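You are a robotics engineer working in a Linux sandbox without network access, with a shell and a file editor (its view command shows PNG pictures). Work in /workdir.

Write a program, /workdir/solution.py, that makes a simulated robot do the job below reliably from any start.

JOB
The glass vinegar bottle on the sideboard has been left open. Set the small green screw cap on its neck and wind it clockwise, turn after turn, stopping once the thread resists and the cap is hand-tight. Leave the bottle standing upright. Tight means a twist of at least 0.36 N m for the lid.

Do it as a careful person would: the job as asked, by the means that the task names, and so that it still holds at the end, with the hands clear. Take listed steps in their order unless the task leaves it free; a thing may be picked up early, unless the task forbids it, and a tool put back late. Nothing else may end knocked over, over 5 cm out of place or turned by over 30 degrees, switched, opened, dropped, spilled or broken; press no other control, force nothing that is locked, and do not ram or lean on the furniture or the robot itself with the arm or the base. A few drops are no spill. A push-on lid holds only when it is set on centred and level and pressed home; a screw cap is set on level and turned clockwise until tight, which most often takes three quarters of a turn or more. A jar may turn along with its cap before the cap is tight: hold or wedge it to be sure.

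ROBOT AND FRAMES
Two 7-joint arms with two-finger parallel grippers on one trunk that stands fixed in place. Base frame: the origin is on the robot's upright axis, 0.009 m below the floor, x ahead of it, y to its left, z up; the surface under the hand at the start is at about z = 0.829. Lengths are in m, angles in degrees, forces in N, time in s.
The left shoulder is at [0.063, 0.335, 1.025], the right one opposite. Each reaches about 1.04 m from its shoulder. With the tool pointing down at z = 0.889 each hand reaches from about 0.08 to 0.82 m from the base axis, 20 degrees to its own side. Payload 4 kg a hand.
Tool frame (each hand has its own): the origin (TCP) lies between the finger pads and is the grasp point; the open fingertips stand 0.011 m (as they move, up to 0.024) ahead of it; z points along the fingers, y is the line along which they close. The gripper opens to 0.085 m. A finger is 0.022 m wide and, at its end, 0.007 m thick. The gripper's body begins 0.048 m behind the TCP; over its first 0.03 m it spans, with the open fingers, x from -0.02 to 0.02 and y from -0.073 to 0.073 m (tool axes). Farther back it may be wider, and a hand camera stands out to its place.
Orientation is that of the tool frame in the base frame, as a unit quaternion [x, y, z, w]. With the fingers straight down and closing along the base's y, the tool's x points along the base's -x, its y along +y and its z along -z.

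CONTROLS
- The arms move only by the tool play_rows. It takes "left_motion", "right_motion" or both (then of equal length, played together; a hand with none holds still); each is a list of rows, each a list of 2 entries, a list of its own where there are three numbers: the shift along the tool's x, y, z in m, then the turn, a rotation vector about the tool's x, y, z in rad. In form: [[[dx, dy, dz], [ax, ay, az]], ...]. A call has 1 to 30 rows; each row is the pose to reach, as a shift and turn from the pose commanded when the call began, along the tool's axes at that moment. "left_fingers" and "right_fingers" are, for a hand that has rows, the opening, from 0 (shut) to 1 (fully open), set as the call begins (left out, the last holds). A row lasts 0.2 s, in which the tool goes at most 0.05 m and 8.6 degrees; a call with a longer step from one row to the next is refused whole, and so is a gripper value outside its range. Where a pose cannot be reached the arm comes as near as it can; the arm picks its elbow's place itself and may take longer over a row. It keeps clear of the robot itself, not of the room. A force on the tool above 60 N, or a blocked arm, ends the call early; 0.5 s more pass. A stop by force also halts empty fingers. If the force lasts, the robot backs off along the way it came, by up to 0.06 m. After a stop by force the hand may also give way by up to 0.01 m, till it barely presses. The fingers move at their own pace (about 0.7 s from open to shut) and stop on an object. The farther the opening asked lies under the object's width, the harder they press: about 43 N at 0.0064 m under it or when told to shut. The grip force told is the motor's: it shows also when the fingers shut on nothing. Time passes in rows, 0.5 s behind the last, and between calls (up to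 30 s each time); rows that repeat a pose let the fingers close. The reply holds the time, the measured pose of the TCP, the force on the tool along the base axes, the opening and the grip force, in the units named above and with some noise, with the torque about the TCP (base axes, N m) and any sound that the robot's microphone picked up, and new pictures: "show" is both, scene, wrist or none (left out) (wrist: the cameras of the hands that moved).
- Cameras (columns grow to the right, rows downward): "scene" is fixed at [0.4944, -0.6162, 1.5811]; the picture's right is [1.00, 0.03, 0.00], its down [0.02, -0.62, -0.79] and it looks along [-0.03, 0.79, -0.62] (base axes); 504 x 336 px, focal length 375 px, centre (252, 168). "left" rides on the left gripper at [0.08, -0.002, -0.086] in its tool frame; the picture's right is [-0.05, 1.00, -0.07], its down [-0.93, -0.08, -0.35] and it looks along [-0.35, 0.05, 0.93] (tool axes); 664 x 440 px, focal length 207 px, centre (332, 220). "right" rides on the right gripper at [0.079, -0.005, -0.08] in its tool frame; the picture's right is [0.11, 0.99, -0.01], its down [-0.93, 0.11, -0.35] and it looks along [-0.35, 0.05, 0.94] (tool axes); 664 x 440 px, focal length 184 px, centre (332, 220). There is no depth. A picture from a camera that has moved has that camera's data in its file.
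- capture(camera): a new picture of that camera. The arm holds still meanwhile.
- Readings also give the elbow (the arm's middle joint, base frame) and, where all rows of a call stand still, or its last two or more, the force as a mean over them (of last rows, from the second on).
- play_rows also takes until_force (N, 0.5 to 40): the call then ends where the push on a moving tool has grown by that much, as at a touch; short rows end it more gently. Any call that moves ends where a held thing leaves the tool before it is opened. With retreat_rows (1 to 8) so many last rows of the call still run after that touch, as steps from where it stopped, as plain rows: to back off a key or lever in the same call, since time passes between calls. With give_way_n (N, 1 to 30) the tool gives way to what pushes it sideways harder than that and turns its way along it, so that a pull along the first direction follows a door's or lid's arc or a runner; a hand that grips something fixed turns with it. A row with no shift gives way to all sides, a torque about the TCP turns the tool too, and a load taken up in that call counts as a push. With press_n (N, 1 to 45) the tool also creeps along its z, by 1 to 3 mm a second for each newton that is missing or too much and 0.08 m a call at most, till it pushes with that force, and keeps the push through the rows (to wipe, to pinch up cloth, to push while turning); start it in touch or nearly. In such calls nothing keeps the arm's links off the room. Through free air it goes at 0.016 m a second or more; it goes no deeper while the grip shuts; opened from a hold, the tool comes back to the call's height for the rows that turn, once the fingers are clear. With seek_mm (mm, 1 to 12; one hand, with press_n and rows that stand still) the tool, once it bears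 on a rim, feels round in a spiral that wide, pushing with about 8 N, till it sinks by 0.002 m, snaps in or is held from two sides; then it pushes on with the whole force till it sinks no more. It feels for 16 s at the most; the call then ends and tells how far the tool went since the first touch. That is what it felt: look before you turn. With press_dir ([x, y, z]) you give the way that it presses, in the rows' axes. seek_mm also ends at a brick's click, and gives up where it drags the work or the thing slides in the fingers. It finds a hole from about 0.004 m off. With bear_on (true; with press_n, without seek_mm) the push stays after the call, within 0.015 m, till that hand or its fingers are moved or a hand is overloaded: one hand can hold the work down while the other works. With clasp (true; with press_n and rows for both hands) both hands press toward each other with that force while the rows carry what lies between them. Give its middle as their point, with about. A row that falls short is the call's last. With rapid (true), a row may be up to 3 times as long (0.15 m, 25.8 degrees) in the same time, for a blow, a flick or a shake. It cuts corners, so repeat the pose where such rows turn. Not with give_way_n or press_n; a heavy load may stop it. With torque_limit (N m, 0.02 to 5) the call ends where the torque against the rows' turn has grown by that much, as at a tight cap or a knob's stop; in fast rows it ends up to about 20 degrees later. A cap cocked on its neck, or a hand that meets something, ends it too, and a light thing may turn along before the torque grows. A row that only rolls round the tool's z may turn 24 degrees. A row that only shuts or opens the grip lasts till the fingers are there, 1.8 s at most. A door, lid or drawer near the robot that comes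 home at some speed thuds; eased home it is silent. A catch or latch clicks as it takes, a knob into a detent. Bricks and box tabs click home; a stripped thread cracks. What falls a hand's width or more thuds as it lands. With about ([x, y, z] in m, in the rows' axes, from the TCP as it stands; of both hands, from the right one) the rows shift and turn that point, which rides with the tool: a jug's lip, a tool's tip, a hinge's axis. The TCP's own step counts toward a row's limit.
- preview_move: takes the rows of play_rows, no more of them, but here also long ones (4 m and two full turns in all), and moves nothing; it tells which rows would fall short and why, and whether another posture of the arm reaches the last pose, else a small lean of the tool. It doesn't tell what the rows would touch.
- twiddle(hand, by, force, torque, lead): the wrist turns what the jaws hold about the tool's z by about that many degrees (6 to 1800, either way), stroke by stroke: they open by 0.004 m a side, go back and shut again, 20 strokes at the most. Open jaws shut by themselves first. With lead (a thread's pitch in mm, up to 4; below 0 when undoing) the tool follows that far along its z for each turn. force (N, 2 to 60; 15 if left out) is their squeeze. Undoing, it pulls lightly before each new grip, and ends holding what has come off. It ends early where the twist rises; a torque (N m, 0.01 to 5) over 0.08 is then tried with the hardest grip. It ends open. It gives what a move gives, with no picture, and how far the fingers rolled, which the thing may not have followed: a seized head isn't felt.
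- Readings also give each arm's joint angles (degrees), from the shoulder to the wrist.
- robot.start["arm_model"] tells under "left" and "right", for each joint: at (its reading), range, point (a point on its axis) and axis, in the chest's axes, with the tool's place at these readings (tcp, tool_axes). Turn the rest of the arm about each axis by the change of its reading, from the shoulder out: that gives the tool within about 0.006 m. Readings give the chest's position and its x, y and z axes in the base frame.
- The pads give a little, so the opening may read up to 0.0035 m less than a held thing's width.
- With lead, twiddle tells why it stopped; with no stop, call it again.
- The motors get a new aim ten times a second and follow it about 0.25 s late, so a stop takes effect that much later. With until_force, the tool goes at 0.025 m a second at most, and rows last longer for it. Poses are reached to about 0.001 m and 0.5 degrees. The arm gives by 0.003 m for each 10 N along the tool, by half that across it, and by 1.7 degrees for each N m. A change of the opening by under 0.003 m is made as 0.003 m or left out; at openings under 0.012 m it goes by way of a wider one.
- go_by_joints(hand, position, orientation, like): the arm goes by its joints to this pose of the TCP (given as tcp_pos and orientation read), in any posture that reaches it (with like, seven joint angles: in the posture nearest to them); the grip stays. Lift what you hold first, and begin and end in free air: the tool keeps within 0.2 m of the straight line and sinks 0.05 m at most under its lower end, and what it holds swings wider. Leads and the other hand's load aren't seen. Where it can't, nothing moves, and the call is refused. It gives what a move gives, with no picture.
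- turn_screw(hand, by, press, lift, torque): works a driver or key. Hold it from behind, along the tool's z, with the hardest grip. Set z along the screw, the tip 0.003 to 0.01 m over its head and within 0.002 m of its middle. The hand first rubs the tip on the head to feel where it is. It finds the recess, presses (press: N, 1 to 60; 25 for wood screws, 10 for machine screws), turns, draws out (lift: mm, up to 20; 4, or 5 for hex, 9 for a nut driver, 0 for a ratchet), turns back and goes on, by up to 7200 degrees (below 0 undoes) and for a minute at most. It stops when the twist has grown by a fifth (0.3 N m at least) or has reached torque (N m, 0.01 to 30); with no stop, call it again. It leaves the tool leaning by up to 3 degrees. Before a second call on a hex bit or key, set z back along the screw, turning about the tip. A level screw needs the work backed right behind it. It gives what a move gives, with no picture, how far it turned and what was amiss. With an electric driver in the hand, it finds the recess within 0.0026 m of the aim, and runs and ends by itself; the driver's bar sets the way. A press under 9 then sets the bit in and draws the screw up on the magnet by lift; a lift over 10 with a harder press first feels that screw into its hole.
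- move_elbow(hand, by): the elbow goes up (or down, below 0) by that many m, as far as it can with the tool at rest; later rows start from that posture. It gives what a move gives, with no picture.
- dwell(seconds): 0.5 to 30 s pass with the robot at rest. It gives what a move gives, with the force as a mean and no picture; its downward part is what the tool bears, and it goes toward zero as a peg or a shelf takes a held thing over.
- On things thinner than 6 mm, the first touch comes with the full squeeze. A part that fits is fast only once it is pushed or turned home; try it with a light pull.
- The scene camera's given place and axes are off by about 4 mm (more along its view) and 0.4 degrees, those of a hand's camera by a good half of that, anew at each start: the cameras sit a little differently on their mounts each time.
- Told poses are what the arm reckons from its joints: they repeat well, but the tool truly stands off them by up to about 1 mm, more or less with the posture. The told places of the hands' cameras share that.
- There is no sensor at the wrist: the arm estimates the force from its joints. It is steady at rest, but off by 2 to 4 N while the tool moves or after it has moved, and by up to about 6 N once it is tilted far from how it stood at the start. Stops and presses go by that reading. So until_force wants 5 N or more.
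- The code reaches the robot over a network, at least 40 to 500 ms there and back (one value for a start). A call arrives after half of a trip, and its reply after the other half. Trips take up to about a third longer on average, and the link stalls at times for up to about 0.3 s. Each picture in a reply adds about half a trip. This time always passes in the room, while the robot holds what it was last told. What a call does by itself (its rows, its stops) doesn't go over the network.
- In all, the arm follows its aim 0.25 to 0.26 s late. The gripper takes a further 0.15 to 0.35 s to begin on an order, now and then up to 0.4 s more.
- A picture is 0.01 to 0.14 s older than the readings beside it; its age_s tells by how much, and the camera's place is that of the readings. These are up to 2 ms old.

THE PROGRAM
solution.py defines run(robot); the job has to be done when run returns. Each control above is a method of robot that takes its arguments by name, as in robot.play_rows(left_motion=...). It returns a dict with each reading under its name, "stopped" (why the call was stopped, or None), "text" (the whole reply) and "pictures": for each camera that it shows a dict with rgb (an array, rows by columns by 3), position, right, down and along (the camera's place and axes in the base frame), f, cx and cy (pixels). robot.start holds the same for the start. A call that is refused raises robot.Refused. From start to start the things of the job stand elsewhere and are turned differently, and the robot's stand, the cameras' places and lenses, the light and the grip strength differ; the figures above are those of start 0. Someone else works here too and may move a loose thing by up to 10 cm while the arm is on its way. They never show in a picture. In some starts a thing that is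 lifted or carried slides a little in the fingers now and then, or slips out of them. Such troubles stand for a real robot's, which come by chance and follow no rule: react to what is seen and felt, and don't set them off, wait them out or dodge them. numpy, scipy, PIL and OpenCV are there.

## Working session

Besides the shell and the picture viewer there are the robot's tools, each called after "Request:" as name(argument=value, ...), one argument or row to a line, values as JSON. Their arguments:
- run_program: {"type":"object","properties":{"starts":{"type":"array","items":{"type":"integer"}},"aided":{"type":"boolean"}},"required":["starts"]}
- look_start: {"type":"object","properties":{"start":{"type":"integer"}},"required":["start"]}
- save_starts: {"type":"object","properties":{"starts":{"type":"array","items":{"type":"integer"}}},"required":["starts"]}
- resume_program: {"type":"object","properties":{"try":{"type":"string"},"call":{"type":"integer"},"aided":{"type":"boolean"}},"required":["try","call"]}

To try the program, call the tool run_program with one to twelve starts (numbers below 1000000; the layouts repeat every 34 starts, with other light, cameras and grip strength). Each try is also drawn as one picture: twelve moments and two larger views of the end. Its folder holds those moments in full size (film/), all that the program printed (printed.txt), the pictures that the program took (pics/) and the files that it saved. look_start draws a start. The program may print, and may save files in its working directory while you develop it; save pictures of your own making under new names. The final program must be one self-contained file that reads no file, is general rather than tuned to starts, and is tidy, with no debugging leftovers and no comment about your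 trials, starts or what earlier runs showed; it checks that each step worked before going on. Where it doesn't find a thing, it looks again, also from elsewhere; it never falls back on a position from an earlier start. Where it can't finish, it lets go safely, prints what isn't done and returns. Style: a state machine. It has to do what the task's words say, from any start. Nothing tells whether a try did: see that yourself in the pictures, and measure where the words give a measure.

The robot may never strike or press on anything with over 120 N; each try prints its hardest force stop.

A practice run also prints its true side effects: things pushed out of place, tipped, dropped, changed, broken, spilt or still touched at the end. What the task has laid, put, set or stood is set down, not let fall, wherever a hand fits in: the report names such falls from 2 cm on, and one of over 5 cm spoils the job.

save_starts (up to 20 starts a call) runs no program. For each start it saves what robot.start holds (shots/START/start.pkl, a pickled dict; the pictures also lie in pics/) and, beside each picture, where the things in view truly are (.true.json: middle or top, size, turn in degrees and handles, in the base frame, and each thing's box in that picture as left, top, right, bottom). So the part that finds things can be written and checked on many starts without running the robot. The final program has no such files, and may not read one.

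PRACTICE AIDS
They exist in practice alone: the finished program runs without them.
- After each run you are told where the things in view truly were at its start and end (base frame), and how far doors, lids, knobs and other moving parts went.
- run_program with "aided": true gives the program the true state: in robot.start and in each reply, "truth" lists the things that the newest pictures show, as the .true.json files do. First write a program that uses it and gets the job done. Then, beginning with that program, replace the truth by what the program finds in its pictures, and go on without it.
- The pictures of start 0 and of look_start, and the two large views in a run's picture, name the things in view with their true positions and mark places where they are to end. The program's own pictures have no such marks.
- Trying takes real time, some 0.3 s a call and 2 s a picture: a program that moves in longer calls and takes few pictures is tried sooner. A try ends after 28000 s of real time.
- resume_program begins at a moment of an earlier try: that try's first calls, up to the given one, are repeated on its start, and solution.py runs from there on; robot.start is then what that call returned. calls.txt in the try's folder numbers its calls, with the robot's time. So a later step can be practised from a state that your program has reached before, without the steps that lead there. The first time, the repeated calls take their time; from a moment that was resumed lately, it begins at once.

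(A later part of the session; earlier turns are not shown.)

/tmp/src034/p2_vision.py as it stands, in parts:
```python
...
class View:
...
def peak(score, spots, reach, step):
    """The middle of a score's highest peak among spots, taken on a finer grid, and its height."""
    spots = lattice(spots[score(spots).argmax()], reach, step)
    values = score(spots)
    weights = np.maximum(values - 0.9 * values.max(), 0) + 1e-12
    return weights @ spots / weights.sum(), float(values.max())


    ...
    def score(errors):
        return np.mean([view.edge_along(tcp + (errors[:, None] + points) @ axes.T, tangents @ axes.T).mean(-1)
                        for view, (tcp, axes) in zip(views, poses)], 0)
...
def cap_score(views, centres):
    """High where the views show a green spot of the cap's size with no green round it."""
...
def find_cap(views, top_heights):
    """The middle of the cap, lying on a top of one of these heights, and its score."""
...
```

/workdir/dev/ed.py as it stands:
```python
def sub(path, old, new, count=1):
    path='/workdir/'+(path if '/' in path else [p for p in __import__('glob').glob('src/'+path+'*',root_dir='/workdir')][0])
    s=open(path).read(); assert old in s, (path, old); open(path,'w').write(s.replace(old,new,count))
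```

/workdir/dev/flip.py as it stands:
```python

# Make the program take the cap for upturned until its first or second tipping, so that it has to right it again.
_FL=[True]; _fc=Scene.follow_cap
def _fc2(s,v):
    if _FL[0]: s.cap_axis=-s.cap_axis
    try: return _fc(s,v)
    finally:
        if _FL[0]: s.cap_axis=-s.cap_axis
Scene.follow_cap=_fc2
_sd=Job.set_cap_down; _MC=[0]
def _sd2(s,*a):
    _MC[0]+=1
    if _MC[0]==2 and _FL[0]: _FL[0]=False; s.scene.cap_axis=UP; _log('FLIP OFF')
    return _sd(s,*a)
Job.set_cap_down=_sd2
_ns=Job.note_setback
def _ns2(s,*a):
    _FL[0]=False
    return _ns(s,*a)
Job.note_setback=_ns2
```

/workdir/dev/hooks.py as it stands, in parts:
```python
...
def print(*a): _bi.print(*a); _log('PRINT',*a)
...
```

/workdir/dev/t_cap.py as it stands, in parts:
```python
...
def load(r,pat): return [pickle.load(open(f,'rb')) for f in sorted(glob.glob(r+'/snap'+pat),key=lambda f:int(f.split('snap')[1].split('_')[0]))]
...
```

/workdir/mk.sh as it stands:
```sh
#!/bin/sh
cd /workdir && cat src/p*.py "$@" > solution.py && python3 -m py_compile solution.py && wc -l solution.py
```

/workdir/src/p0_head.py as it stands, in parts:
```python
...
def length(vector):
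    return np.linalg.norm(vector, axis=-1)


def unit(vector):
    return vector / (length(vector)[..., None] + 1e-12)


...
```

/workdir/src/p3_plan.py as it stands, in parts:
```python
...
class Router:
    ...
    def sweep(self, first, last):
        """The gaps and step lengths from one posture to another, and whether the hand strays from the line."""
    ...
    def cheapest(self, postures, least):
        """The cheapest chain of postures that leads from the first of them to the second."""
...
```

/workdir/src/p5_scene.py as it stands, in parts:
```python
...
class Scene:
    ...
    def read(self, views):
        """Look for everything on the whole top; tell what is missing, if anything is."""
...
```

View /workdir/runs/046_start153/film.png

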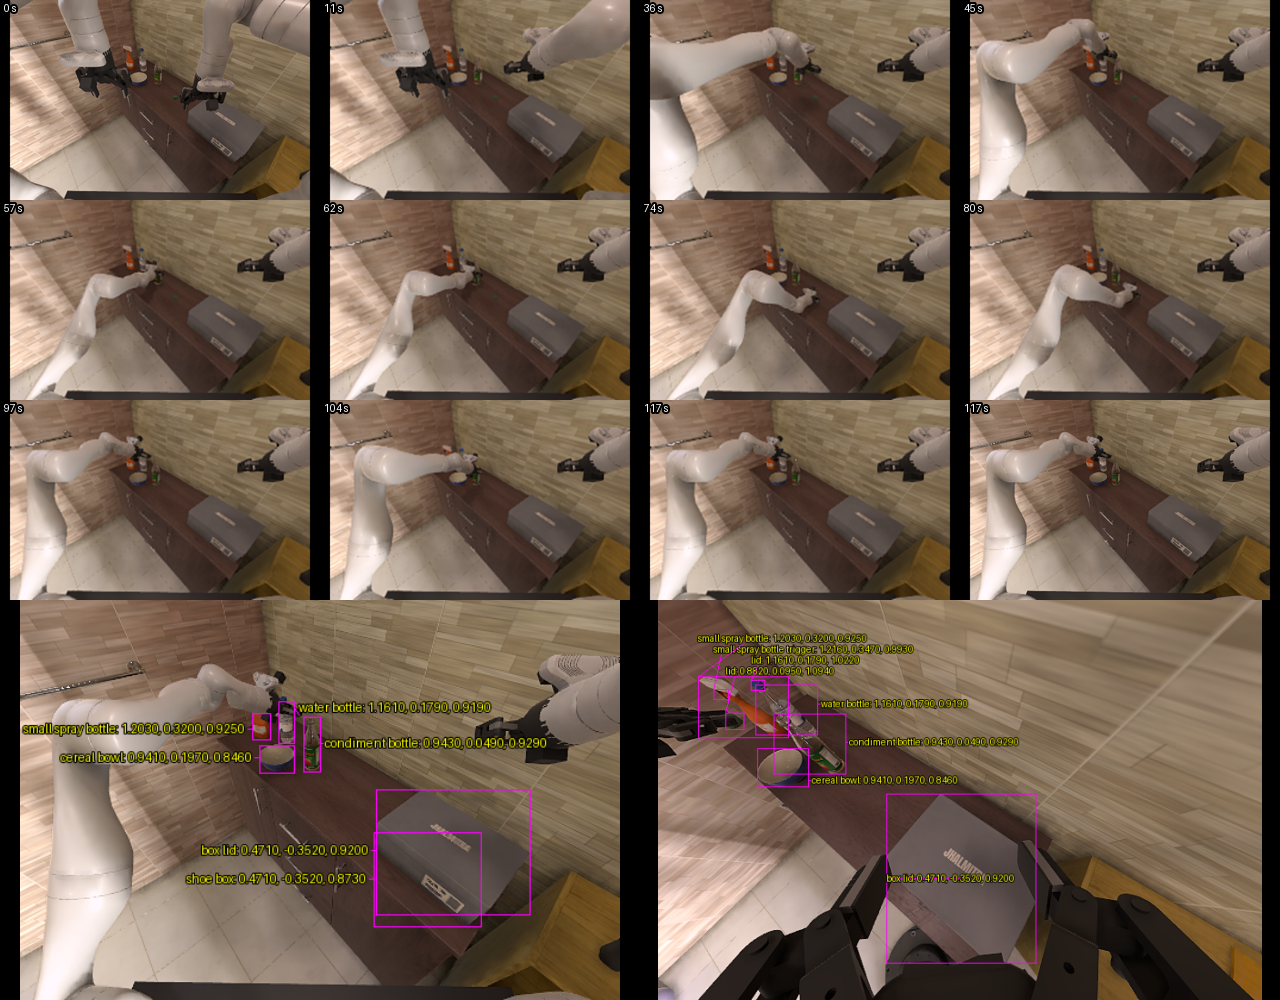

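```bash
cd /workdir/dev; cat > t13.py <<'E'
from trav import *
import os
for d in sorted(glob.glob('/workdir/runs/0[234]*_start*')):
    if not os.path.exists(d+'/log.txt'): continue
    L=open(d+'/log.txt').read().split('\n'); last={}
    for i,l in enumerate(L):
        m=re.match(r'  #(\d+) t\d+ ([LR]) (\d+) .* sp -?\d+ (\[[^]]*\])(?: like (\[.*\]))?',l)
        if not m: continue
        h,j=m[2],np.array(eval(m[4]),float)
        if m[3]=='0' and m[5] and 'TEXT' in L[i+1] and h in last:
            a,z=last[h],np.array(eval(m[5]),float); s=(j-a)@(z-a)/((z-a)@(z-a))
            print(os.path.basename(d),m[1],'d%d part %.2f'%(np.abs(z-a).max(),s),'off',(j-a-s*(z-a)).round().astype(int),a.astype(int),z.astype(int))
        last[h]=j
E
python3 t13.py
```

```text
020_start102 136 d48 part 0.14 off [ 1  0  2  1 -1 -1  1] [46 26 -2 88  4 31 -6] [ -2  10   0  83 -21  58  39]
020_start106 86 d9 part 0.41 off [ 0  0  0 -1  1  1  1] [ 10 -17   9  98   4  55  -8] [  6 -19   0 101  12  55 -17]
020_start106 90 d47 part 0.95 off [-4  1 -4 -1  0  1 -1] [  6 -19   0 101  12  55 -17] [ 34  -5   0  86  34  82 -64]
020_start106 106 d9 part 0.45 off [ 0  0  0 -1  0  2  0] [ 10 -17   9  98   4  55  -8] [  6 -19   0 101  12  55 -17]
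020_start106 133 d0 part nan off [-9223372036854775808 -9223372036854775808 -9223372036854775808
 -9223372036854775808 -9223372036854775808 -9223372036854775808
 -9223372036854775808] [  6 -19   0 101  12  55 -17] [  6 -19   0 101  12  55 -17]
020_start106 134 d6 part -0.01 off [0 0 0 1 0 0 0] [  9 -20   6 102  11  56 -12] [  6 -19   0 101  12  55 -17]
020_start106 135 d6 part 0.08 off [-1  0 -1 -1 -1 -1  1] [  9 -20   6 103  11  56 -12] [  6 -19   0 101  12  55 -17]
020_start106 136 d6 part -0.08 off [0 0 0 0 0 0 0] [  8 -20   5 102  10  55 -11] [  6 -19   0 101  12  55 -17]
020_start106 137 d7 part 0.00 off [0 0 0 0 0 0 0] [  8 -20   5 102  10  55 -10] [  6 -19   0 101  12  55 -17]
021_start114 305 d47 part 0.95 off [-4  1 -5 -1  0  1 -1] [  6 -19   0 100  12  55 -17] [ 34  -5   0  86  34  82 -64]
023_start114 41 d72 part 0.92 off [-3  1 -5  2 -1 -4  2] [ 21  54   0  87  31 -23 -22] [ 21  34   0  73 -41  18  47]
028_start103 113 d171 part -0.08 off [ 13   1  34   8  -1 -26   4] [  41   31   -1   98   74   44 -110] [  4  36   0  61 -45  48  61]
028_start114 84 d46 part 0.96 off [-4  1 -5 -1  1  1 -1] [  6 -19   0 100  12  55 -18] [ 34  -5   0  86  34  82 -64]
028_start129 246 d23 part 0.76 off [ 0  0  1  0 -1  0 -1] [-63  44  -3 116  89 -56 -23] [-61  28   0 112 101 -59 -46]
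029_start105 72 d21 part 0.38 off [ 0 -1 -1  0  0 -1  0] [ 26  48   1 103 -18 -31   9] [ 26  34   0  99 -37 -16  30]
030_start114 43 d74 part 0.85 off [ -6   1 -10   3  -1  -7   4] [ 21  54  -1  87  31 -23 -21] [ 21  34   0  73 -43  18  49]
030_start114 75 d61 part 0.63 off [ 8 -1  9  0  0 -1 -1] [ 25  30   0 107 -13 -18  10] [ 24  20   0  97  48   5 -49]
030_start114 108 d72 part 0.20 off [ 4  0  4 -1  0  0  0] [ 28  33   1 102 -22 -16  17] [ 27  24   0  91  50   8 -54]
030_start114 140 d20 part 0.39 off [ 1  0  1  0  0 -1  0] [ 17  47  -2 105  32 -35 -15] [ 15  28   0 112  52 -28 -35]
032_start127 30 d55 part 0.19 off [ 1 -2  3  3  1 -4 -2] [52 43 -1 84 -4 18  6] [ 26  14   0  80  26  60 -49]
033_start162 82 d81 part 0.22 off [ 7  1  7 -2 -8  2  7] [ 15  29  -1 128 -11 -23   7] [ 11  35   0  47   9  54 -13]
043_start211 178 d69 part 0.91 off [ 3 -1  2  2  1 -1  0] [ 34   9   2 123  14  24 -25] [ 42  21   0 121  44  31 -94]
043_start211 230 d70 part 0.89 off [ 1 -1  2  2  2 -2  1] [ 32   9   1 124  14  24 -24] [ 42  21   0 121  43  31 -94]
043_start211 399 d56 part 0.37 off [-1  0  0  0  2 -1 -1] [ 45  34   0 113   2 -12  -2] [ 23   9   0  85  18  44 -26]
043_start223 169 d89 part 0.06 off [ 7  1  6 -5 -6  7 12] [ 53  30   1 126 -57 -44  22] [42 30  0 91 21 45 -3]
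043_start223 198 d46 part 0.48 off [ 1 -1  2  0 -3  1  3] [ 38  25  -6 123 -18  -3  20] [21  4  0 99 -8 43 13]
043_start229 40 d42 part 0.58 off [-2 -1 -2  2 -1 -3  1] [45 36 42 85 -8 75 16] [19 51  0 64 11 95 19]
043_start229 276 d71 part 0.90 off [-3 -1 -3  0  0  0 -1] [ 65  39   4 132 -83 -55  11] [  49   18    0  120 -120  -39   82]
044_start211 33 d48 part 0.59 off [ 7 -1  8  0 -2  1  0] [ 52  43   0 117  -3 -39   1] [ 52  31   0 100  19   9 -42]
044_start217 113 d53 part 0.07 off [ 4  0  7 -1 -3  2  0] [ 23  45  -1  90 -48   1  50] [ 5 34  0 48 -8 54 12]
044_start235 55 d98 part -0.01 off [ 0  0  0  0 -1  0  0] [ -1  64  -4  58 -61  72 117] [  7  47   0  69 -51  56  19]
044_start241 35 d63 part 0.82 off [-1  0  0  1  0 -2  0] [  41   56    1   81  104   35 -131] [ 38  50   0  64  41  41 -86]
044_start247 85 d54 part 0.81 off [ 0  2  0 -3  5  3  3] [ 37  45   1  72  43  36 -91] [ 25  59   0  32 -11  74 -92]
045_start226 119 d51 part 0.94 off [-5  0 -7  1  0 -4  1] [ 41  44   0 102  -2 -19   2] [ 21  19   0  98 -46  16  53]
045_start226 282 d76 part 0.74 off [ -9   1 -14  -2   1   1   5] [ 15  32  -2 124  45 -41 -18] [ 25  30   0  93 -21  35 -13]
045_start232 136 d92 part 0.08 off [-1 -1  0  1 -2 -4  1] [ 39  30   1  90  29  19 -37] [  6  31   0  61 -35  58  55]
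045_start232 193 d88 part 0.83 off [ 2 -1  3 -2  2  0  0] [ -4  70  -4  44 -55  87 116] [  1  48   0  70 -53  63  28]
045_start232 248 d203 part 0.68 off [ 25 -10  19  10  26 -14   5] [ -7  61  -2  53 -54  90 118] [  7  57   0  38 -29  87 -85]/workdir/dev/t13.py:11: RuntimeWarning: invalid value encountered in scalar divide
  a,z=last[h],np.array(eval(m[5]),float); s=(j-a)@(z-a)/((z-a)@(z-a))
/workdir/dev/t13.py:12: RuntimeWarning: invalid value encountered in cast
  print(os.path.basename(d),m[1],'d%d part %.2f'%(np.abs(z-a).max(),s),'off',(j-a-s*(z-a)).round().astype(int),a.astype(int),z.astype(int))
```

```bash
cd /workdir/dev; python3 - <<'E'
from ed import sub
sub('p3','''class Router:
    """Finds ways''','''def straying(path):
    """How far a path leaves the line between its ends, as a share of what go_by_joints puts up with."""
    line = np.linspace(path[0], path[-1], 30)
    return max(length(path[:, None] - line).min(1).max() / 0.2, (line[:, 2].min() - path[:, 2].min()) / 0.05)


class Router:
    """Finds ways''')
sub('p3','''and whether the hand strays from the line."""''','''and the straying of the hand."""''')
sub('p3','''        aside = length(np.cross(tcp - tcp[0], unit(tcp[-1] - tcp[0])))
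        strays = aside.max() > 0.18 or tcp[:, 2].min() < tcp[[0, -1], 2].min() - 0.04
        return np.min(gaps, 0), length(np.diff(centres, axis=0)).max(-1), strays
''','''        return np.min(gaps, 0), length(np.diff(centres, axis=0)).max(-1), straying(tcp)
''')
sub('p3','''        return 0.03 + strays + steps''','''        return 0.03 + (strays > WIDE_STRAYING) + steps''')
sub('p3','''    def way(self, first, last):''','''    def pieces(self, first, last):
        """The postures that cut a leg into pieces which the robot goes as they are, with no detour of its own."""
        if self.sweep(first, last)[2] < SAFE_STRAYING:
            return [last]
        middle = (first + last) / 2
        return self.pieces(first, middle) + self.pieces(middle, last)

    def way(self, first, last):''')
sub('p3','''        if not strays and gaps.min() > min(gaps[0], gaps[-1], TRAVEL_ROOM) - 0.003 and gaps[-1] > -MOST_OVERLAP:
            return [last]
''','''        free = gaps.min() > min(gaps[0], gaps[-1], TRAVEL_ROOM) - 0.003 and gaps[-1] > -MOST_OVERLAP
        if free and strays < WIDE_STRAYING:
            return self.pieces(first, last)
''')
sub('p3','''            way = self.cheapest(postures, least)
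            if min(self.sweep(*leg)[0].min() for leg in zip(way, way[1:])) > min(least - 0.005, 0):
                return way[1:]
''','''            legs = self.cheapest(postures, least)
            if min(self.sweep(*leg)[0].min() for leg in legs) > min(least - 0.005, 0):
                return [posture for leg in legs for posture in self.pieces(*leg)]
''')
sub('p3','''        """The cheapest chain of postures that leads from the first of them to the second."""''','''        """The cheapest chain of legs between postures that leads from the first of them to the second."""''')
sub('p3','''        return [postures[index] for index in way]
''','''        return [(postures[start], postures[end]) for start, end in zip(way, way[1:])]
''')
sub('p3','''BOTTLE_TIERS =''','''SAFE_STRAYING, WIDE_STRAYING = 0.55, 0.85
BOTTLE_TIERS =''')
E
cd ..; ./mk.sh dev/hooks.py dev/flip.py; grep -n -B6 -A3 "the cap is not to be seen where" runs/045_start226/log.txt | cut -c1-170
```

```text
1755 solution.py
393-  > find_cap n1 [0.5767, 0.0116, 0.8251] score 0.59 err [2.7, -2.4, 0.1]
394-  > follow_cap False axis [-0.0, -0.0, -1.0] err [1.1, -0.6]
395-  #204 t512 L 4  [0.5679, 0.0231, 0.8727] hd -49.9 p 29.7 w 50.5 F [0.9, -4.5, 1.2] elb 16 sp 59 [15, 43, -2, 125, 37, -50, -7]
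396-  #205 snap40_left_move_cap.pkl [0.574, 0.014, 0.825] tilt 180 yaw -52.0
397-  > find_cap n1 [0.7877, 0.1687, 0.8251] score 0.57 err [213.7, 154.7, 0.1]
398-  cpu 2.1
399:PRINT MOVE_CAP: the cap is not to be seen where it lay
400-STATE clear_hands #205
401-  cpu 0.0
402-STATE survey #206
--
446-  > find_cap n1 [0.5762, 0.0116, 0.8251] score 0.59 err [2.2, -2.4, 0.1]
447-  > follow_cap False axis [-0.0, -0.0, -1.0] err [0.9, -0.6]
448-  #228 t563 L 4  [0.5663, 0.022, 0.8732] hd -49.9 p 30.4 w 50.5 F [0.9, -4.9, -0.3] elb 8 sp 60 [16, 42, 0, 125, 38, -50, -9]
449-  #229 snap49_left_move_cap.pkl [0.574, 0.014, 0.825] tilt 180 yaw -52.0
450-  > find_cap n1 [0.7873, 0.1683, 0.8251] score 0.58 err [213.3, 154.3, 0.1]
451-  cpu 2.0
452:PRINT MOVE_CAP: the cap is not to be seen where it lay
453-STATE clear_hands #229
454-  cpu 0.0
455-STATE survey #230
--
499-  > find_cap n1 [0.5767, 0.0114, 0.8251] score 0.59 err [2.7, -2.6, 0.1]
500-  > follow_cap False axis [-0.0, -0.0, -1.0] err [1.1, -1.0]
501-  #252 t613 L 4  [0.5671, 0.0218, 0.8721] hd -50.0 p 30.3 w 50.5 F [0.9, -4.2, 0.5] elb 5 sp 60 [17, 42, 0, 125, 38, -50, -8]
502-  #253 snap58_left_move_cap.pkl [0.574, 0.014, 0.825] tilt 180 yaw -52.0
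503-  > find_cap n1 [0.7878, 0.1685, 0.8251] score 0.59 err [213.8, 154.5, 0.1]
504-  cpu 2.0
505:PRINT MOVE_CAP: the cap is not to be seen where it lay
506-STATE clear_hands #253
507-  cpu 0.0
508-STATE survey #254
```

```bash
cd /workdir; sed -n 1,175p src/p2_vision.py; python3 -c "
import pickle,numpy as np
from PIL import Image
p=pickle.load(open('runs/045_start226/snap40_left_move_cap.pkl','rb')); Image.fromarray(np.asarray(p['pic']['rgb'],np.uint8)).save('/tmp/v226.png'); print(p['truth']['bottle']['centre'])"
```

```text
# ---------------------------------------------------------------- seeing

COMPASS = level(np.arange(0, 360, 10))[:, :2]
CAP_AXES = np.array([UP, -UP, *level(np.arange(0, 360, 10))])  # towards the closed end
CAP_MISFIT = 0.0012


def blurred(image, sigma):
    return cv2.GaussianBlur(image, (0, 0), sigma)


def edge_field(shades, floor):
    """Edge directions as doubled-angle vectors, near unit length where the contrast tops the floor."""
    across = cv2.Sobel(shades, cv2.CV_32F, 1, 0, scale=0.125)
    down = cv2.Sobel(shades, cv2.CV_32F, 0, 1, scale=0.125)
    xx, yy, xy = (across * across).mean(-1), (down * down).mean(-1), (across * down).mean(-1)
    return np.stack([yy - xx, -2 * xy], -1) / (xx + yy + floor ** 2)[..., None]


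def doubled(direction):
    x, y = np.moveaxis(unit(direction), -1, 0)
    return np.stack([x * x - y * y, 2 * x * y], -1)


class View:
    """A picture with its camera, its colour and edge maps, and how deep it sees before an arm is in the way."""

    def __init__(self, picture, arms, hand_pose=None):
        self.origin, self.hand_pose = np.array(picture["position"], float), hand_pose
        self.axes = np.array([picture["right"], picture["down"], picture["along"]], float)
        self.focal, self.middle = picture["f"], np.array([picture["cx"], picture["cy"]]) - 0.5
        self.shades = np.log(blurred(np.asarray(picture["rgb"], np.float32), 0.7) + 12)
        self.free_depth = np.full(self.shades.shape[:2], 3.0, np.float32)
        balls = [ball for centres, radii in arms for ball in zip(self.depth(centres), radii, self.pixels(centres))]
        for depth, radius, pixel in sorted(balls, key=lambda ball: -ball[0]):
            if depth > 1.2 * radius:
                size = int(1.1 * self.focal * radius / depth)
                cv2.circle(self.free_depth, pixel.astype(int).tolist(), size, depth, -1)
        red, green, blue = np.moveaxis(self.shades, -1, 0)
        self.green = green - np.maximum(red, blue)
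        self.green -= min(np.percentile(self.green, 85), 0)  # takes out a colour cast
        self.blue = np.clip((blue - np.maximum(red, green - 0.15) - 0.1) / 0.25, 0, 1)
        self.orange = np.clip(np.minimum(red - green - 0.35, red - blue - 0.8) / 0.2, 0, 1)
        self.bright = self.shades.mean(-1)
        tint = green - 0.75 * red - 0.25 * blue
        self.green_line = np.minimum(cv2.morphologyEx(tint, cv2.MORPH_TOPHAT, np.ones((9, 9))) / 0.2, 1.5)
        self.edges = edge_field(self.shades, 0.02)

    def depth(self, points):
        return (points - self.origin) @ self.axes[2]

    def pixels(self, points):
        local = (points - self.origin) @ self.axes.T
        flat = local[..., :2] / np.maximum(local[..., 2:], 1e-4)
        return np.clip(self.middle + self.focal * flat, -9999, 9999)

    def sight(self, pixel):
        return np.r_[(pixel - self.middle) / self.focal, 1.0] @ self.axes

    def at_height(self, pixel, heights):
        sight = self.sight(pixel)
        return self.origin + np.multiply.outer((heights - self.origin[2]) / sight[2], sight)

    def read(self, image, points):
        """A map's values where a table (n by m) of points shows; zero off the picture."""
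        return cv2.remap(image, self.pixels(points).astype(np.float32), None, cv2.INTER_LINEAR)

    def shows(self, points):
        depth = self.depth(points)
        return ((0 < depth) & (depth < self.read(self.free_depth, points))).astype(np.float32)

    def without(self, corners):
        """This view, less the part that a solid with these corners covers."""
        view = copy(self)
        if self.depth(corners).min() > 0:
            outline = cv2.convexHull(self.pixels(corners).astype(np.int32))
            view.free_depth = cv2.fillConvexPoly(self.free_depth.copy(), outline, 0)
        return view

    def edge_along(self, points, tangents):
        direction = doubled(self.pixels(points + 0.002 * tangents) - self.pixels(points))
        return np.sum(self.read(self.edges, points) * direction, -1)


def evidence(views, cue, doubt=0.7):
    """The mean of a cue over the views that show it; cue(view) gives (points, values), n by m each."""
    total, weight = 0.0, doubt
    for view in views:
        points, values = cue(view)
        shown = view.shows(points)
        total, weight = total + (values * shown).mean(-1), weight + shown.mean(-1)
    return total / weight


def peak(score, spots, reach, step):
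    """The middle of a score's highest peak among spots, taken on a finer grid, and its height."""
    spots = lattice(spots[score(spots).argmax()], reach, step)
    values = score(spots)
    weights = np.maximum(values - 0.9 * values.max(), 0) + 1e-12
    return weights @ spots / weights.sum(), float(values.max())


def pad_edges():
    """Points on the outline of the fully open pads as their own camera sees them, and its tangents."""
    half, tip, inner, outer = PAD_WIDTH / 2, 0.0095, FULL_OPENING / 2, FULL_OPENING / 2 + PAD_THICKNESS
    corners = np.array([(-half, inner, tip - 0.03), (-half, inner, tip), (half, inner, tip),
                        (half, outer, tip), (half, outer, tip - 0.03)])
    points = np.linspace(corners[:-1], corners[1:], 9)[1:-1].reshape(-1, 3)
    tangents = np.tile(unit(np.diff(corners, axis=0)), (7, 1))
    return [np.concatenate([each, each * (1, -1, 1)]) for each in (points, tangents)]


def camera_error(views):
    """How far (tool axes) a hand's camera is told from where it sits, judged by its open pads."""
    points, tangents = pad_edges()
    poses = [view.hand_pose for view in views]

    def score(errors):
        return np.mean([view.edge_along(tcp + (errors[:, None] + points) @ axes.T, tangents @ axes.T).mean(-1)
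                        for view, (tcp, axes) in zip(views, poses)], 0)
    errors = lattice(np.zeros(3), (0.008, 0.008, 0.018), 0.001) @ views[0].axes @ poses[0][1]
    return peak(score, errors, (0.003, 0.002, 0.005), 0.0004)


def green_patches(view):
    """The outlines (pixels) of the clearly green patches of a view."""
    outlines, _ = cv2.findContours((view.green > 0.2).astype(np.uint8), cv2.RETR_EXTERNAL, cv2.CHAIN_APPROX_NONE)
    return [outline[:, 0].astype(float) for outline in outlines if len(outline) >= 6]


def cap_score(views, centres):
    """High where the views show a green spot of the cap's size with no green round it."""
    def cue(view):
        sight = unit(centres - view.origin)
        side = unit(np.cross(sight, view.axes[1]))
        ring = level(np.arange(0, 360, 30))
        spokes = ring[:, :1] * side[:, None] + ring[:, 1:2] * np.cross(sight, side)[:, None]
        green = np.clip((view.green - 0.12) / 0.15, 0, 1)
        inner, outer = centres[:, None] + 0.008 * spokes, centres[:, None] + 0.026 * spokes
        return inner, view.read(green, inner) - 2 * view.read(green, outer)
    return evidence(views, cue)


def find_cap(views, top_heights):
    """The middle of the cap, lying on a top of one of these heights, and its score."""
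    heights = np.asarray(top_heights) + CAP_HEIGHT / 2
    spots = [view.at_height(patch.mean(0), heights) for view in views for patch in green_patches(view)]
    if not spots:
        return None, 0.0
    reach = (0.014, 0.014, 0.014 if len(heights) > 1 else 0)
    return peak(lambda centres: cap_score(views, centres), np.concatenate(spots), reach, 0.002)


def cap_rims(centre, axis):
    """Points round the cap."""
    side = unit(np.cross(axis, (0.6, 0.8, 0.0) if abs(axis[2]) > 0.5 else UP))
    ring = level(np.arange(0, 360, 6))[:, :2] @ np.stack([side, np.cross(axis, side)])
    return centre + np.concatenate([radius * ring + height * axis for height, radius in CAP_PROFILE])


def cap_outline(view, centre, axis):
    """The points (pixels) of the cap's outline that lie farthest in each compass direction."""
    pixels = view.pixels(cap_rims(centre, axis))
    return pixels[(pixels @ COMPASS.T).argmax(0)]


def green_border(view, outline, reach):
    """The points within reach (pixels) of an outline where the green ends, and how clearly it does."""
    rays = outline[:, None] + np.linspace(-reach, reach, 40)[:, None] * COMPASS[:, None]
    green = cv2.remap(view.green, rays.astype(np.float32), None, cv2.INTER_CUBIC)
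    fall = np.maximum(-np.gradient(green, axis=1), 1e-4)[..., None] ** 3
    within, beyond = green[:, :10].mean(1), green[:, -10:].mean(1)
    return (fall * rays).sum(1) / fall.sum(1), np.clip((within - beyond) / 0.3, 0, 1) * (within > 0.08)


[0.774, 0.169, 0.932]
```

View /tmp/v226.png

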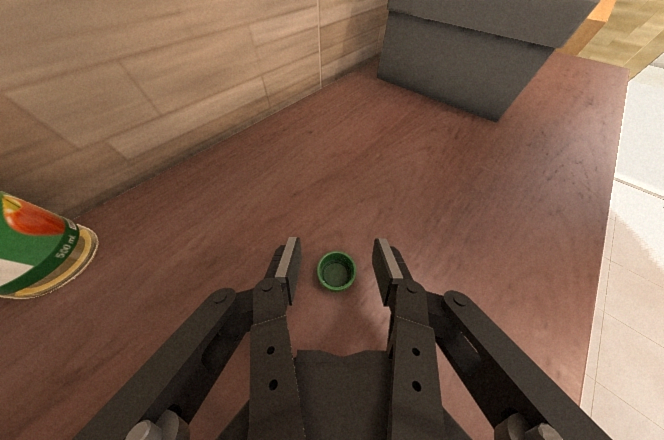

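```bash
cd /workdir/dev; python3 - <<'E'
from ed import sub
sub('p2','''def find_cap(views, top_heights):
    """The middle of the cap, lying on a top of one of these heights, and its score."""
''','''def find_cap(views, top_heights, near=None):
    """The middle of the cap, lying on a top of one of these heights and likely near a place, and its score."""
''')
sub('p2','''    reach = (0.014, 0.014, 0.014 if len(heights) > 1 else 0)
    return peak(lambda centres: cap_score(views, centres), np.concatenate(spots), reach, 0.002)
''','''    spots = np.concatenate(spots)
    if near is not None:
        spots = spots[[(cap_score(views, spots) - 2 * length(spots - near)).argmax()]]
    reach = (0.014, 0.014, 0.014 if len(heights) > 1 else 0)
    return peak(lambda centres: cap_score(views, centres), spots, reach, 0.002)
''')
sub('p5','find_cap([view], [before[2]])','find_cap([view], [before[2]], near=before)')
E
cd ..; ./mk.sh dev/hooks.py dev/flip.py; cat dev/lib.py | head -30
```

```text
1758 solution.py
import glob
exec(''.join(open(f).read() for f in sorted(glob.glob('/workdir/src/p*.py'))))
import pickle,json,time
from data import LAY,rundir
from mont import mont
def arms(st): return [arm_balls(np.array(st[h+'_tcp_pos']),Rotation.from_quat(st[h+'_orientation']).as_matrix(),np.array(st[h+'_elbow']),st[h+'_width']) for h in HANDS]
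def getviews(s):
    out={}
    for f in sorted(glob.glob(rundir(s)+'/snap*.pkl')):
        d=pickle.load(open(f,'rb')); v=out[f.split('_')[-1][:-4]]=View(d['pic'],arms(d['state'])); v.rgb=d['pic']['rgb']
    st=pickle.load(open(rundir(s)+'/start.pkl','rb'))
    for c,p in st['pictures'].items(): v=out['0'+c[0]]=View(p,arms(st)); v.rgb=p['rgb']
    return out
def trueroom(s):
    W=pickle.load(open('/workdir/dev/worlds.pkl','rb'))[s]; T=LAY[s]; z=T['bottle']['foot_top_z'][0]
    st=pickle.load(open(rundir(s)+'/start.pkl','rb'))
    ch={h:Chain(st['arm_model'][h],np.array(st['chest position'])) for h in HANDS}
    P={n:np.r_[T[n]['centre'][:2] if n in T else W[n][:2],z] for n in ('cap','bottle','water','spray','bowl')}
    top=Slab(*W['top']); top=top._replace(centre=P['cap']+0.09*level(top.heading)-0.01*level(top.heading+90))
    box=Slab(*W['box']); box=box._replace(centre=np.r_[box.centre[:2],z+.125])
    posts=[(P['spray'],.06,.23),(P['bowl'],.076,.068)]
    if 'water' in T or top.local(P['water'])[0]>.3: posts+=[(P['water'],.033,.165),(P['water'],.02,.22)]
    return Room(ch,top,box,posts),P,st
def g(x): return '%s%d/%d/%d'%(x.hand[0].upper(),x.heading,x.pitch,x.height*1000)
def w(x): return 'room %3.0f pick %s hold %s stroke %d..%d'%(x.room*1000,g(x.pick),g(x.hold),*x.stroke)
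```

Request:
run_program(
  starts=[208,226,229,254],
  aided=true,
)

```text
start 208: the program ran to its end; ended at 1705 s after 786 calls; force stops 0; side effects: none; picture: runs/047_start208/film.png
truly, at the start (base frame, m): condiment bottle middle [0.497, 0.58, 0.934], turned 166.0 degrees; box lid middle [0.504, 0.2, 0.924], turned -64.0 degrees; shoe box middle [0.504, 0.2, 0.878], turned -64.0 degrees; lid middle [0.508, 0.496, 0.826], turned 91.0 degrees
truly, at the end (base frame, m): condiment bottle middle [0.494, 0.579, 0.934], turned 167.0 degrees; box lid middle [0.504, 0.2, 0.924], turned -64.0 degrees; rolled socks middle [0.544, -0.284, 0.9], turned -6.0 degrees; rolled socks middle [0.546, -0.394, 0.887], turned 121.0 degrees; shoe box middle [0.504, 0.2, 0.878], turned -64.0 degrees
truly, parts that move: top sideboard drawer slides from 0 (shut) to 308 (open) mm: 0 at the start, 0 to 0 on the way, 0 at the end; middle sideboard drawer slides from 0 (shut) to 308 (open) mm: 0 at the start, 0 to 0 on the way, 0 at the end
MOVE_CAP: the left arm stopped (left hand): the held thing left the tool; the commanded pose is now the measured one
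PICK_CAP: the cap is not to be seen where it lay
PICK_CAP: the cap is not to be seen where it lay
PICK_CAP: the cap is not to be seen where it lay
PICK_CAP: the cap is not to be seen where it lay
HOLD_BOTTLE: the left arm stopped (left hand): the held thing left the tool; the commanded pose is now the measured one
MOVE_CAP: the left arm stopped in row 14 (left hand): the held thing left the tool; the commanded pose is now the measured one
HOLD_BOTTLE: the right arm fell short
HOLD_BOTTLE: the right arm fell short
HOLD_BOTTLE: the right arm fell short
HOLD_BOTTLE: the right arm fell short
HOLD_BOTTLE: the right arm fell short
HOLD_BOTTLE: the right arm fell short
HOLD_BOTTLE: the right arm fell short
RETURN_BOTTLE: the bottle has slid in the fingers
Not done: the cap is not on the bottle.

start 226: the program ran to its end; ended at 867 s after 416 calls; force stops 0; side effects: none; picture: runs/047_start226/film.png
truly, at the start (base frame, m): condiment bottle middle [0.774, 0.169, 0.932], turned -11.0 degrees; lid middle [0.658, 0.303, 1.026], turned 127.0 degrees; small spray bottle trigger middle [0.569, 0.477, 0.996], turned to -0.0 degrees (shut 0.0, open 20.0); cereal bowl middle [0.523, 0.265, 0.85], turned 112.0 degrees; water bottle middle [0.658, 0.303, 0.922], turned 127.0 degrees; small spray bottle middle [0.58, 0.449, 0.928], turned -69.0 degrees; lid middle [0.595, -0.165, 0.825], turned 89.0 degrees
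truly, at the end (base frame, m): condiment bottle middle [0.774, 0.169, 0.932], turned -11.0 degrees; lid middle [0.658, 0.303, 1.026], turned 127.0 degrees; small spray bottle trigger middle [0.569, 0.477, 0.996], turned to -0.0 degrees (shut 0.0, open 20.0); small spray bottle middle [0.58, 0.449, 0.928], turned -69.0 degrees; box lid middle [0.647, -0.485, 0.923], turned -90.0 degrees; water bottle middle [0.658, 0.303, 0.922], turned 127.0 degrees; cereal bowl middle [0.523, 0.265, 0.85], turned 112.0 degrees; lid middle [0.774, 0.169, 1.043], turned -121.0 degrees
truly, parts that move: small spray bottle trigger turns from 0 (shut) to 20 (open) degrees: -0 at the start, -0 to -0 on the way, -0 at the end; top sideboard drawer slides from 0 (shut) to 308 (open) mm: 0 at the start, 0 to 0 on the way, 0 at the end; middle sideboard drawer slides from 0 (shut) to 308 (open) mm: 0 at the start, 0 to 0 on the way, 0 at the end
MOVE_CAP: the left arm stopped (left hand): the held thing left the tool; the commanded pose is now the measured one
MOVE_CAP: the left arm stopped (left hand): the held thing left the tool; the commanded pose is now the measured one
HOLD_BOTTLE: the left arm stopped (left hand): the held thing left the tool; the commanded pose is now the measured one
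The cap is wound on by 286 degrees, to a twist of 0.65 N m.

start 229: the program ran to its end; ended at 516 s after 320 calls; force stops 0; side effects: none; picture: runs/047_start229/film.png
truly, at the start (base frame, m): condiment bottle middle [0.648, 0.204, 0.94], turned 109.0 degrees; lid middle [0.566, 0.245, 1.034], turned 52.0 degrees; small spray bottle trigger middle [0.509, 0.388, 1.004], turned to -0.0 degrees (shut 0.0, open 20.0); cereal bowl middle [0.376, 0.136, 0.858], turned 141.0 degrees; lid middle [0.49, -0.242, 0.833], turned 87.0 degrees; water bottle middle [0.566, 0.245, 0.93], turned 52.0 degrees; small spray bottle middle [0.48, 0.378, 0.936], turned -161.0 degrees
truly, at the end (base frame, m): condiment bottle middle [0.648, 0.204, 0.94], turned 109.0 degrees; small spray bottle trigger middle [0.509, 0.388, 1.004], turned to -0.0 degrees (shut 0.0, open 20.0); lid middle [0.566, 0.245, 1.034], turned 52.0 degrees; small spray bottle middle [0.48, 0.378, 0.936], turned -161.0 degrees; water bottle middle [0.566, 0.245, 0.93], turned 52.0 degrees; box lid middle [0.466, -0.589, 0.931], turned -108.0 degrees
truly, parts that move: small spray bottle trigger turns from 0 (shut) to 20 (open) degrees: -0 at the start, -0 to -0 on the way, -0 at the end
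MOVE_CAP: the right arm stopped in row 18 (right hand): the held thing left the tool; the commanded pose is now the measured one
MOVE_CAP: the hands have no room to bring the cap to the bottle
MOVE_CAP: the hands have no room to bring the cap to the bottle
MOVE_CAP: the hands have no room to bring the cap to the bottle
MOVE_CAP: the hands have no room to bring the cap to the bottle
MOVE_CAP: the hands have no room to bring the cap to the bottle
MOVE_CAP: the hands have no room to bring the cap to the bottle
MOVE_CAP: the hands have no room to bring the cap to the bottle
MOVE_CAP: the hands have no room to bring the cap to the bottle
MOVE_CAP: the hands have no room to bring the cap to the bottle
MOVE_CAP: the hands have no room to bring the cap to the bottle
MOVE_CAP: the hands have no room to bring the cap to the bottle
MOVE_CAP: the hands have no room to bring the cap to the bottle
MOVE_CAP: the hands have no room to bring the cap to the bottle
MOVE_CAP: the hands have no room to bring the cap to the bottle
MOVE_CAP: the hands have no room to bring the cap to the bottle
MOVE_CAP: the hands have no room to bring the cap to the bottle
Not done: the cap is not on the bottle.

start 254: the program ran to its end; ended at 614 s after 352 calls; force stops 0; side effects: none; picture: runs/047_start254/film.png
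truly, at the start (base frame, m): condiment bottle middle [0.634, 0.838, 0.946], turned 117.0 degrees; box lid middle [0.5, 0.218, 0.937], turned -128.0 degrees; shoe box middle [0.5, 0.218, 0.89], turned -128.0 degrees; cereal bowl middle [0.358, 0.872, 0.864], turned 137.0 degrees
truly, at the end (base frame, m): condiment bottle middle [0.638, 0.841, 0.946], turned 120.0 degrees; box lid middle [0.5, 0.218, 0.937], turned -128.0 degrees; rolled socks middle [0.546, -0.38, 0.9], turned 122.0 degrees; rolled socks middle [0.541, -0.27, 0.9], turned 92.0 degrees; shoe box middle [0.5, 0.218, 0.89], turned -128.0 degrees
truly, parts that move: top sideboard drawer slides from 0 (shut) to 308 (open) mm: 0 at the start, 0 to 0 on the way, 0 at the end; small spray bottle trigger turns from 0 (shut) to 20 (open) degrees: -0 at the start, -0 to -0 on the way, -0 at the end
The cap is wound on by 289 degrees, to a twist of 0.69 N m.
```

```bash
cd /workdir/runs; grep -n -B7 "the cap is not to be seen where" 047_start208/log.txt | cut -c1-170 | head -36; echo; grep -n -m1 -B14 -A3 "fell short" 047_start208/log.txt | cut -c1-190;  grep -n "plan_better_place\|> plan State" 047_start208/log.txt | cut -c1-150 | uniq -f1 | tail -14; grep -n -B14 -A6 "has slid" 047_start208/log.txt | cut -c1-190
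```

```text
249-  > plan State.PICK_CAP room 18 pick L-25/55/0 hold R60/20/95 stroke 55..10
250-STATE pick_cap #139
251-  #140 t327 L 1 {'left_fingers': 0.59} [0.3781, 0.5592, 1.1376] hd 10.2 p 45.2 w 50.4 F [0.7, 1.4, -0.7] elb 5 sp 67 [-61, -12, 0, 117, -44, 53, 72]
252-  #141 t330 L 0  [0.3379, 0.535, 0.9246] hd -25.0 p 54.8 w 50.4 F [-0.5, 1.4, 0.7] elb 6 sp 50 [-68, 16, 0, 127, -48, 50, 129]
253-  #142 snap23_left_pick_cap.pkl [0.363, 0.519, 0.826] tilt 180 yaw 9.0
254-  > find_cap n1 [0.3645, 0.5131, 0.8262] score 0.33 err [1.5, -5.9, 0.2]
255-  cpu 0.1
256:PRINT PICK_CAP: the cap is not to be seen where it lay
--
300-  > plan State.PICK_CAP room 17 pick L-25/55/0 hold R60/20/95 stroke 55..10
301-STATE pick_cap #164
302-  #165 t384 L 1 {'left_fingers': 0.59} [0.3782, 0.5601, 1.1379] hd 10.1 p 45.0 w 50.4 F [1.3, 1.5, -1.1] elb 6 sp 68 [-62, -12, 0, 117, -44, 53, 72]
303-  #166 t388 L 0  [0.3352, 0.5346, 0.9249] hd -25.0 p 54.7 w 50.4 F [1.3, 2.0, 0.3] elb 8 sp 48 [-69, 16, -1, 128, -48, 50, 129]
304-  #167 snap31_left_pick_cap.pkl [0.363, 0.519, 0.826] tilt 180 yaw 9.0
305-  > find_cap n1 [0.3679, 0.5148, 0.8262] score 0.34 err [4.9, -4.2, 0.2]
306-  cpu 0.1
307:PRINT PICK_CAP: the cap is not to be seen where it lay
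--
351-  > plan State.PICK_CAP room 18 pick L-25/55/0 hold R60/20/95 stroke 55..10
352-STATE pick_cap #189
353-  #190 t438 L 1 {'left_fingers': 0.59} [0.3771, 0.5581, 1.1374] hd 9.9 p 45.2 w 50.4 F [0.5, 0.7, -1.2] elb 8 sp 66 [-61, -12, 1, 117, -44, 53, 72]
354-  #191 t442 L 0  [0.3368, 0.5344, 0.9243] hd -24.8 p 54.9 w 50.4 F [0.6, 1.2, 0.8] elb 7 sp 49 [-68, 16, -1, 128, -48, 50, 129]
355-  #192 snap39_left_pick_cap.pkl [0.363, 0.519, 0.826] tilt 180 yaw 9.0
356-  > find_cap n1 [0.3681, 0.514, 0.8262] score 0.34 err [5.1, -5.0, 0.2]
357-  cpu 0.1
358:PRINT PICK_CAP: the cap is not to be seen where it lay
--
402-  > plan State.PICK_CAP room 18 pick L-25/55/0 hold R60/20/95 stroke 55..10
403-STATE pick_cap #214
404-  #215 t490 L 1 {'left_fingers': 0.59} [0.3778, 0.5598, 1.137] hd 10.0 p 44.9 w 50.4 F [1.2, 2.1, -0.4] elb 6 sp 68 [-62, -12, 1, 117, -44, 53, 73]
405-  #216 t494 L 0  [0.3363, 0.5353, 0.9241] hd -24.9 p 54.9 w 50.4 F [1.5, 0.7, 0.5] elb 7 sp 50 [-69, 16, -1, 127, -48, 50, 129]
406-  #217 snap47_left_pick_cap.pkl [0.363, 0.519, 0.826] tilt 180 yaw 9.0
407-  > find_cap n1 [0.3699, 0.5141, 0.8262] score 0.34 err [6.9, -4.9, 0.2]
408-  cpu 0.1
409:PRINT PICK_CAP: the cap is not to be seen where it lay

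791-  #434 t963 L 7  [0.5539, 0.5547, 0.8431] hd -0.2 p 55.0 w 50.4 F [-1.2, 1.4, 0.3] elb 61 sp 105 [-49, 36, -18, 116, -90, 10, 124]
792-  #435 t965 L 1 {'left_fingers': 0.0} [0.554, 0.5548, 0.8435] hd -0.0 p 55.0 w 31.7 F [-1.3, 1.3, 0.3] elb 62 sp 105 [-49, 36, -18, 116, -90, 10, 124]
793-  #436 t966 L 4  [0.554, 0.5548, 0.8839] hd -0.0 p 55.0 w 31.7 F [-0.2, 1.1, -0.3] elb 24 sp 114 [-40, 30, -7, 115, -69, 18, 100]
794-  cpu 0.2
795-STATE hold_bottle #436
796-  #437 t971 L 0  [0.3368, 0.4619, 1.1468] hd -34.9 p 55.0 w 31.7 F [0.6, 0.5, -0.5] elb 10 sp 42 [-55, -6, 5, 104, -34, 87, 98] like [-61, -6, 0, 104, -35, 87, 99]
797-  #438 t972 L 0  [0.3369, 0.4617, 1.1164] hd -35.0 p 55.1 w 31.7 F [-1.2, 1.8, 1.6] elb 10 sp 52 [-55, -5, 5, 109, -35, 82, 102] like [-61, -5, 0, 109, -35, 82, 103]
798-  #439 t973 R 1 {'right_fingers': 1.0} [0.4493, -0.3392, 1.25] hd -7.8 p 44.8 w 85.1 F [-1.4, 0.3, 0.1] elb 2 sp 23 [6, -19, 0, 101, 12, 55, -17]
799-  #440 t978 R 0  [0.4109, -0.1515, 1.2478] hd -0.8 p 36.4 w 85.1 F [0.1, -0.5, 0.5] elb 7 sp 54 [61, -15, 1, 105, 50, 66, -73]
800-  #441 t982 R 0  [0.3345, 0.2237, 1.1231] hd 13.3 p 18.5 w 85.1 F [-0.9, 0.1, 1.6] elb 8 sp 76 [91, 31, -1, 90, 80, 70, -119]
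801-   REFUSED go_by_joints was refused: it found no way there; nothing moved
802-  #443 t987 R 16 {'until_force': 15} [0.3215, 0.3151, 1.0792] hd 15.8 p 15.1 w 85.1 F [-2.2, 0.2, 1.7] elb 10 sp 74 [92, 45, -1, 77, 84, 72, -120]
803-   TEXT None ['right hand out of reach, approached as far as the arm can: row 8 (row 8: the arm would meet the other arm; short by 0.014 m and 1.0 degrees)']
804-  cpu 0.9
805:PRINT HOLD_BOTTLE: the right arm fell short
806-STATE clear_hands #443
807-  #445 t991 L 9  [0.3366, 0.4621, 1.1522] hd -35.0 p 55.1 w 31.7 F [-0.2, 1.1, -2.0] elb 10 sp 41 [-54, -6, 6, 103, -34, 87, 98]
808-  cpu 0.0
351:  > plan State.PICK_CAP room 18 pick L-25/55/0 hold R60/20/95 stroke 55..10
453:  > plan State.PICK_CAP room 17 pick L-25/55/0 hold R60/20/95 stroke 55..10
463:  > plan State.MOVE_CAP room 17 pick L-25/55/0 hold R60/20/95 stroke 55..10
531:  > plan State.PICK_CAP room 17 pick L-45/55/0 hold R60/20/95 stroke 55..10
592:  > plan_better_place room 23 L-10/10/115 -> L-40/10/115 [0.368, 0.434, 0.817]
594:  > plan State.MOVE_BOTTLE room 12 pick L-55/55/0 hold R60/20/95 stroke 55..10
628:  > plan State.PICK_CAP room 22 pick L-70/37/0 hold R20/10/95 stroke -20..-65
640:  > plan State.MOVE_CAP room 22 pick L-70/37/0 hold R20/10/95 stroke -20..-65
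780:  > plan State.PICK_CAP room 31 pick L0/55/0 hold R20/10/95 stroke -5..-50
861:  > plan State.PICK_CAP room 31 pick L5/55/0 hold R20/10/95 stroke -5..-50
943:  > plan State.PICK_CAP room 31 pick L5/55/0 hold R15/20/75 stroke -5..-50
1022:  > plan State.PICK_CAP room 31 pick L5/55/0 hold R20/10/95 stroke -5..-50
1189:  > plan State.PICK_CAP room 31 pick L5/55/0 hold R15/20/75 stroke -5..-50
1270:  > plan State.PICK_CAP room 31 pick L5/55/0 hold R20/10/95 stroke -5..-50
1322-  #743 t1636 L 0  [0.2646, 0.5266, 1.0641] hd -40.1 p 10.1 w 85.1 F [0.6, 1.5, 0.6] elb 3 sp 10 [-94, 32, 1, 115, 134, -104, -24]
1323-  #744 t1637 L 0  [0.3107, 0.488, 1.0006] hd -40.1 p 9.8 w 85.1 F [-0.3, 1.3, 0.5] elb 4 sp 35 [-87, 39, 0, 124, 128, -91, -14]
1324-  #745 snap142_left_return_bottle.pkl [0.544, 0.558, 0.826] tilt 0 yaw 54.0
1325-  > locate open_bottle_score n1 [0.3714, 0.4357, 0.8172] score 0.53 err [0.4, -0.3, 0.2]
1326-  #746 t1639 L 4  [0.3106, 0.4871, 0.9466] hd -40.1 p 9.9 w 85.1 F [2.1, 0.9, 1.1] elb 4 sp 46 [-87, 47, 0, 124, 128, -86, -7]
1327-  #747 snap143_left_return_bottle.pkl [0.544, 0.558, 0.826] tilt 0 yaw 54.0
1328-  > locate open_bottle_score n2 [0.3714, 0.4359, 0.8172] score 0.66 err [0.4, -0.1, 0.2]
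1329-  #748 t1642 L 9  [0.3708, 0.4357, 0.9325] hd -40.1 p 10.0 w 85.1 F [0.5, 1.8, 1.1] elb 24 sp 25 [-79, 49, -4, 132, 116, -77, -1]
1330-  #749 t1644 L 1 {'left_fingers': 0.0} [0.3706, 0.436, 0.9325] hd -40.1 p 9.9 w 65.3 F [0.3, 1.4, 1.0] elb 24 sp 25 [-79, 49, -4, 132, 116, -77, -1]
1331-   TRUTH moved bottle [0.371, 0.436, 0.934] -> [0.371, 0.436, 0.944] tilt 0
1332-  #750 t1645 L 3  [0.3708, 0.4361, 0.9426] hd -40.1 p 10.0 w 65.3 F [1.2, 0.0, -9.1] elb 24 sp 24 [-79, 47, -4, 132, 117, -77, -2]
1333-   TRUTH moved bottle [0.371, 0.436, 0.944] -> [0.379, 0.446, 0.935] tilt 2
1334-  #751 t1647 L 3  [0.3796, 0.4454, 0.9449] hd -38.0 p 10.0 w 65.6 F [-2.1, -0.7, 0.8] elb 25 sp 25 [-79, 47, -5, 132, 114, -77, -3]
1335-  cpu 1.1
1336:PRINT RETURN_BOTTLE: the bottle has slid in the fingers
1337-STATE clear_hands #751
1338-  #753 t1651 L 6  [0.3775, 0.442, 0.9431] hd -38.1 p 9.5 w 65.3 F [-5.2, -1.8, 22.6] elb 25 sp 22 [-79, 48, -5, 132, 114, -77, -2]
1339-  #754 t1653 L 1 {'left_fingers': 1.0} [0.3776, 0.4434, 0.943] hd -38.1 p 9.5 w 85.1 F [0.8, 0.3, 0.2] elb 25 sp 24 [-79, 48, -5, 132, 115, -77, -2]
1340-  #755 t1655 L 8  [0.3167, 0.4938, 0.947] hd -37.6 p 10.1 w 85.1 F [1.5, 0.8, -1.5] elb 4 sp 47 [-87, 47, 0, 125, 126, -85, -6]
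1341-  cpu 0.0
1342-STATE survey #755
```

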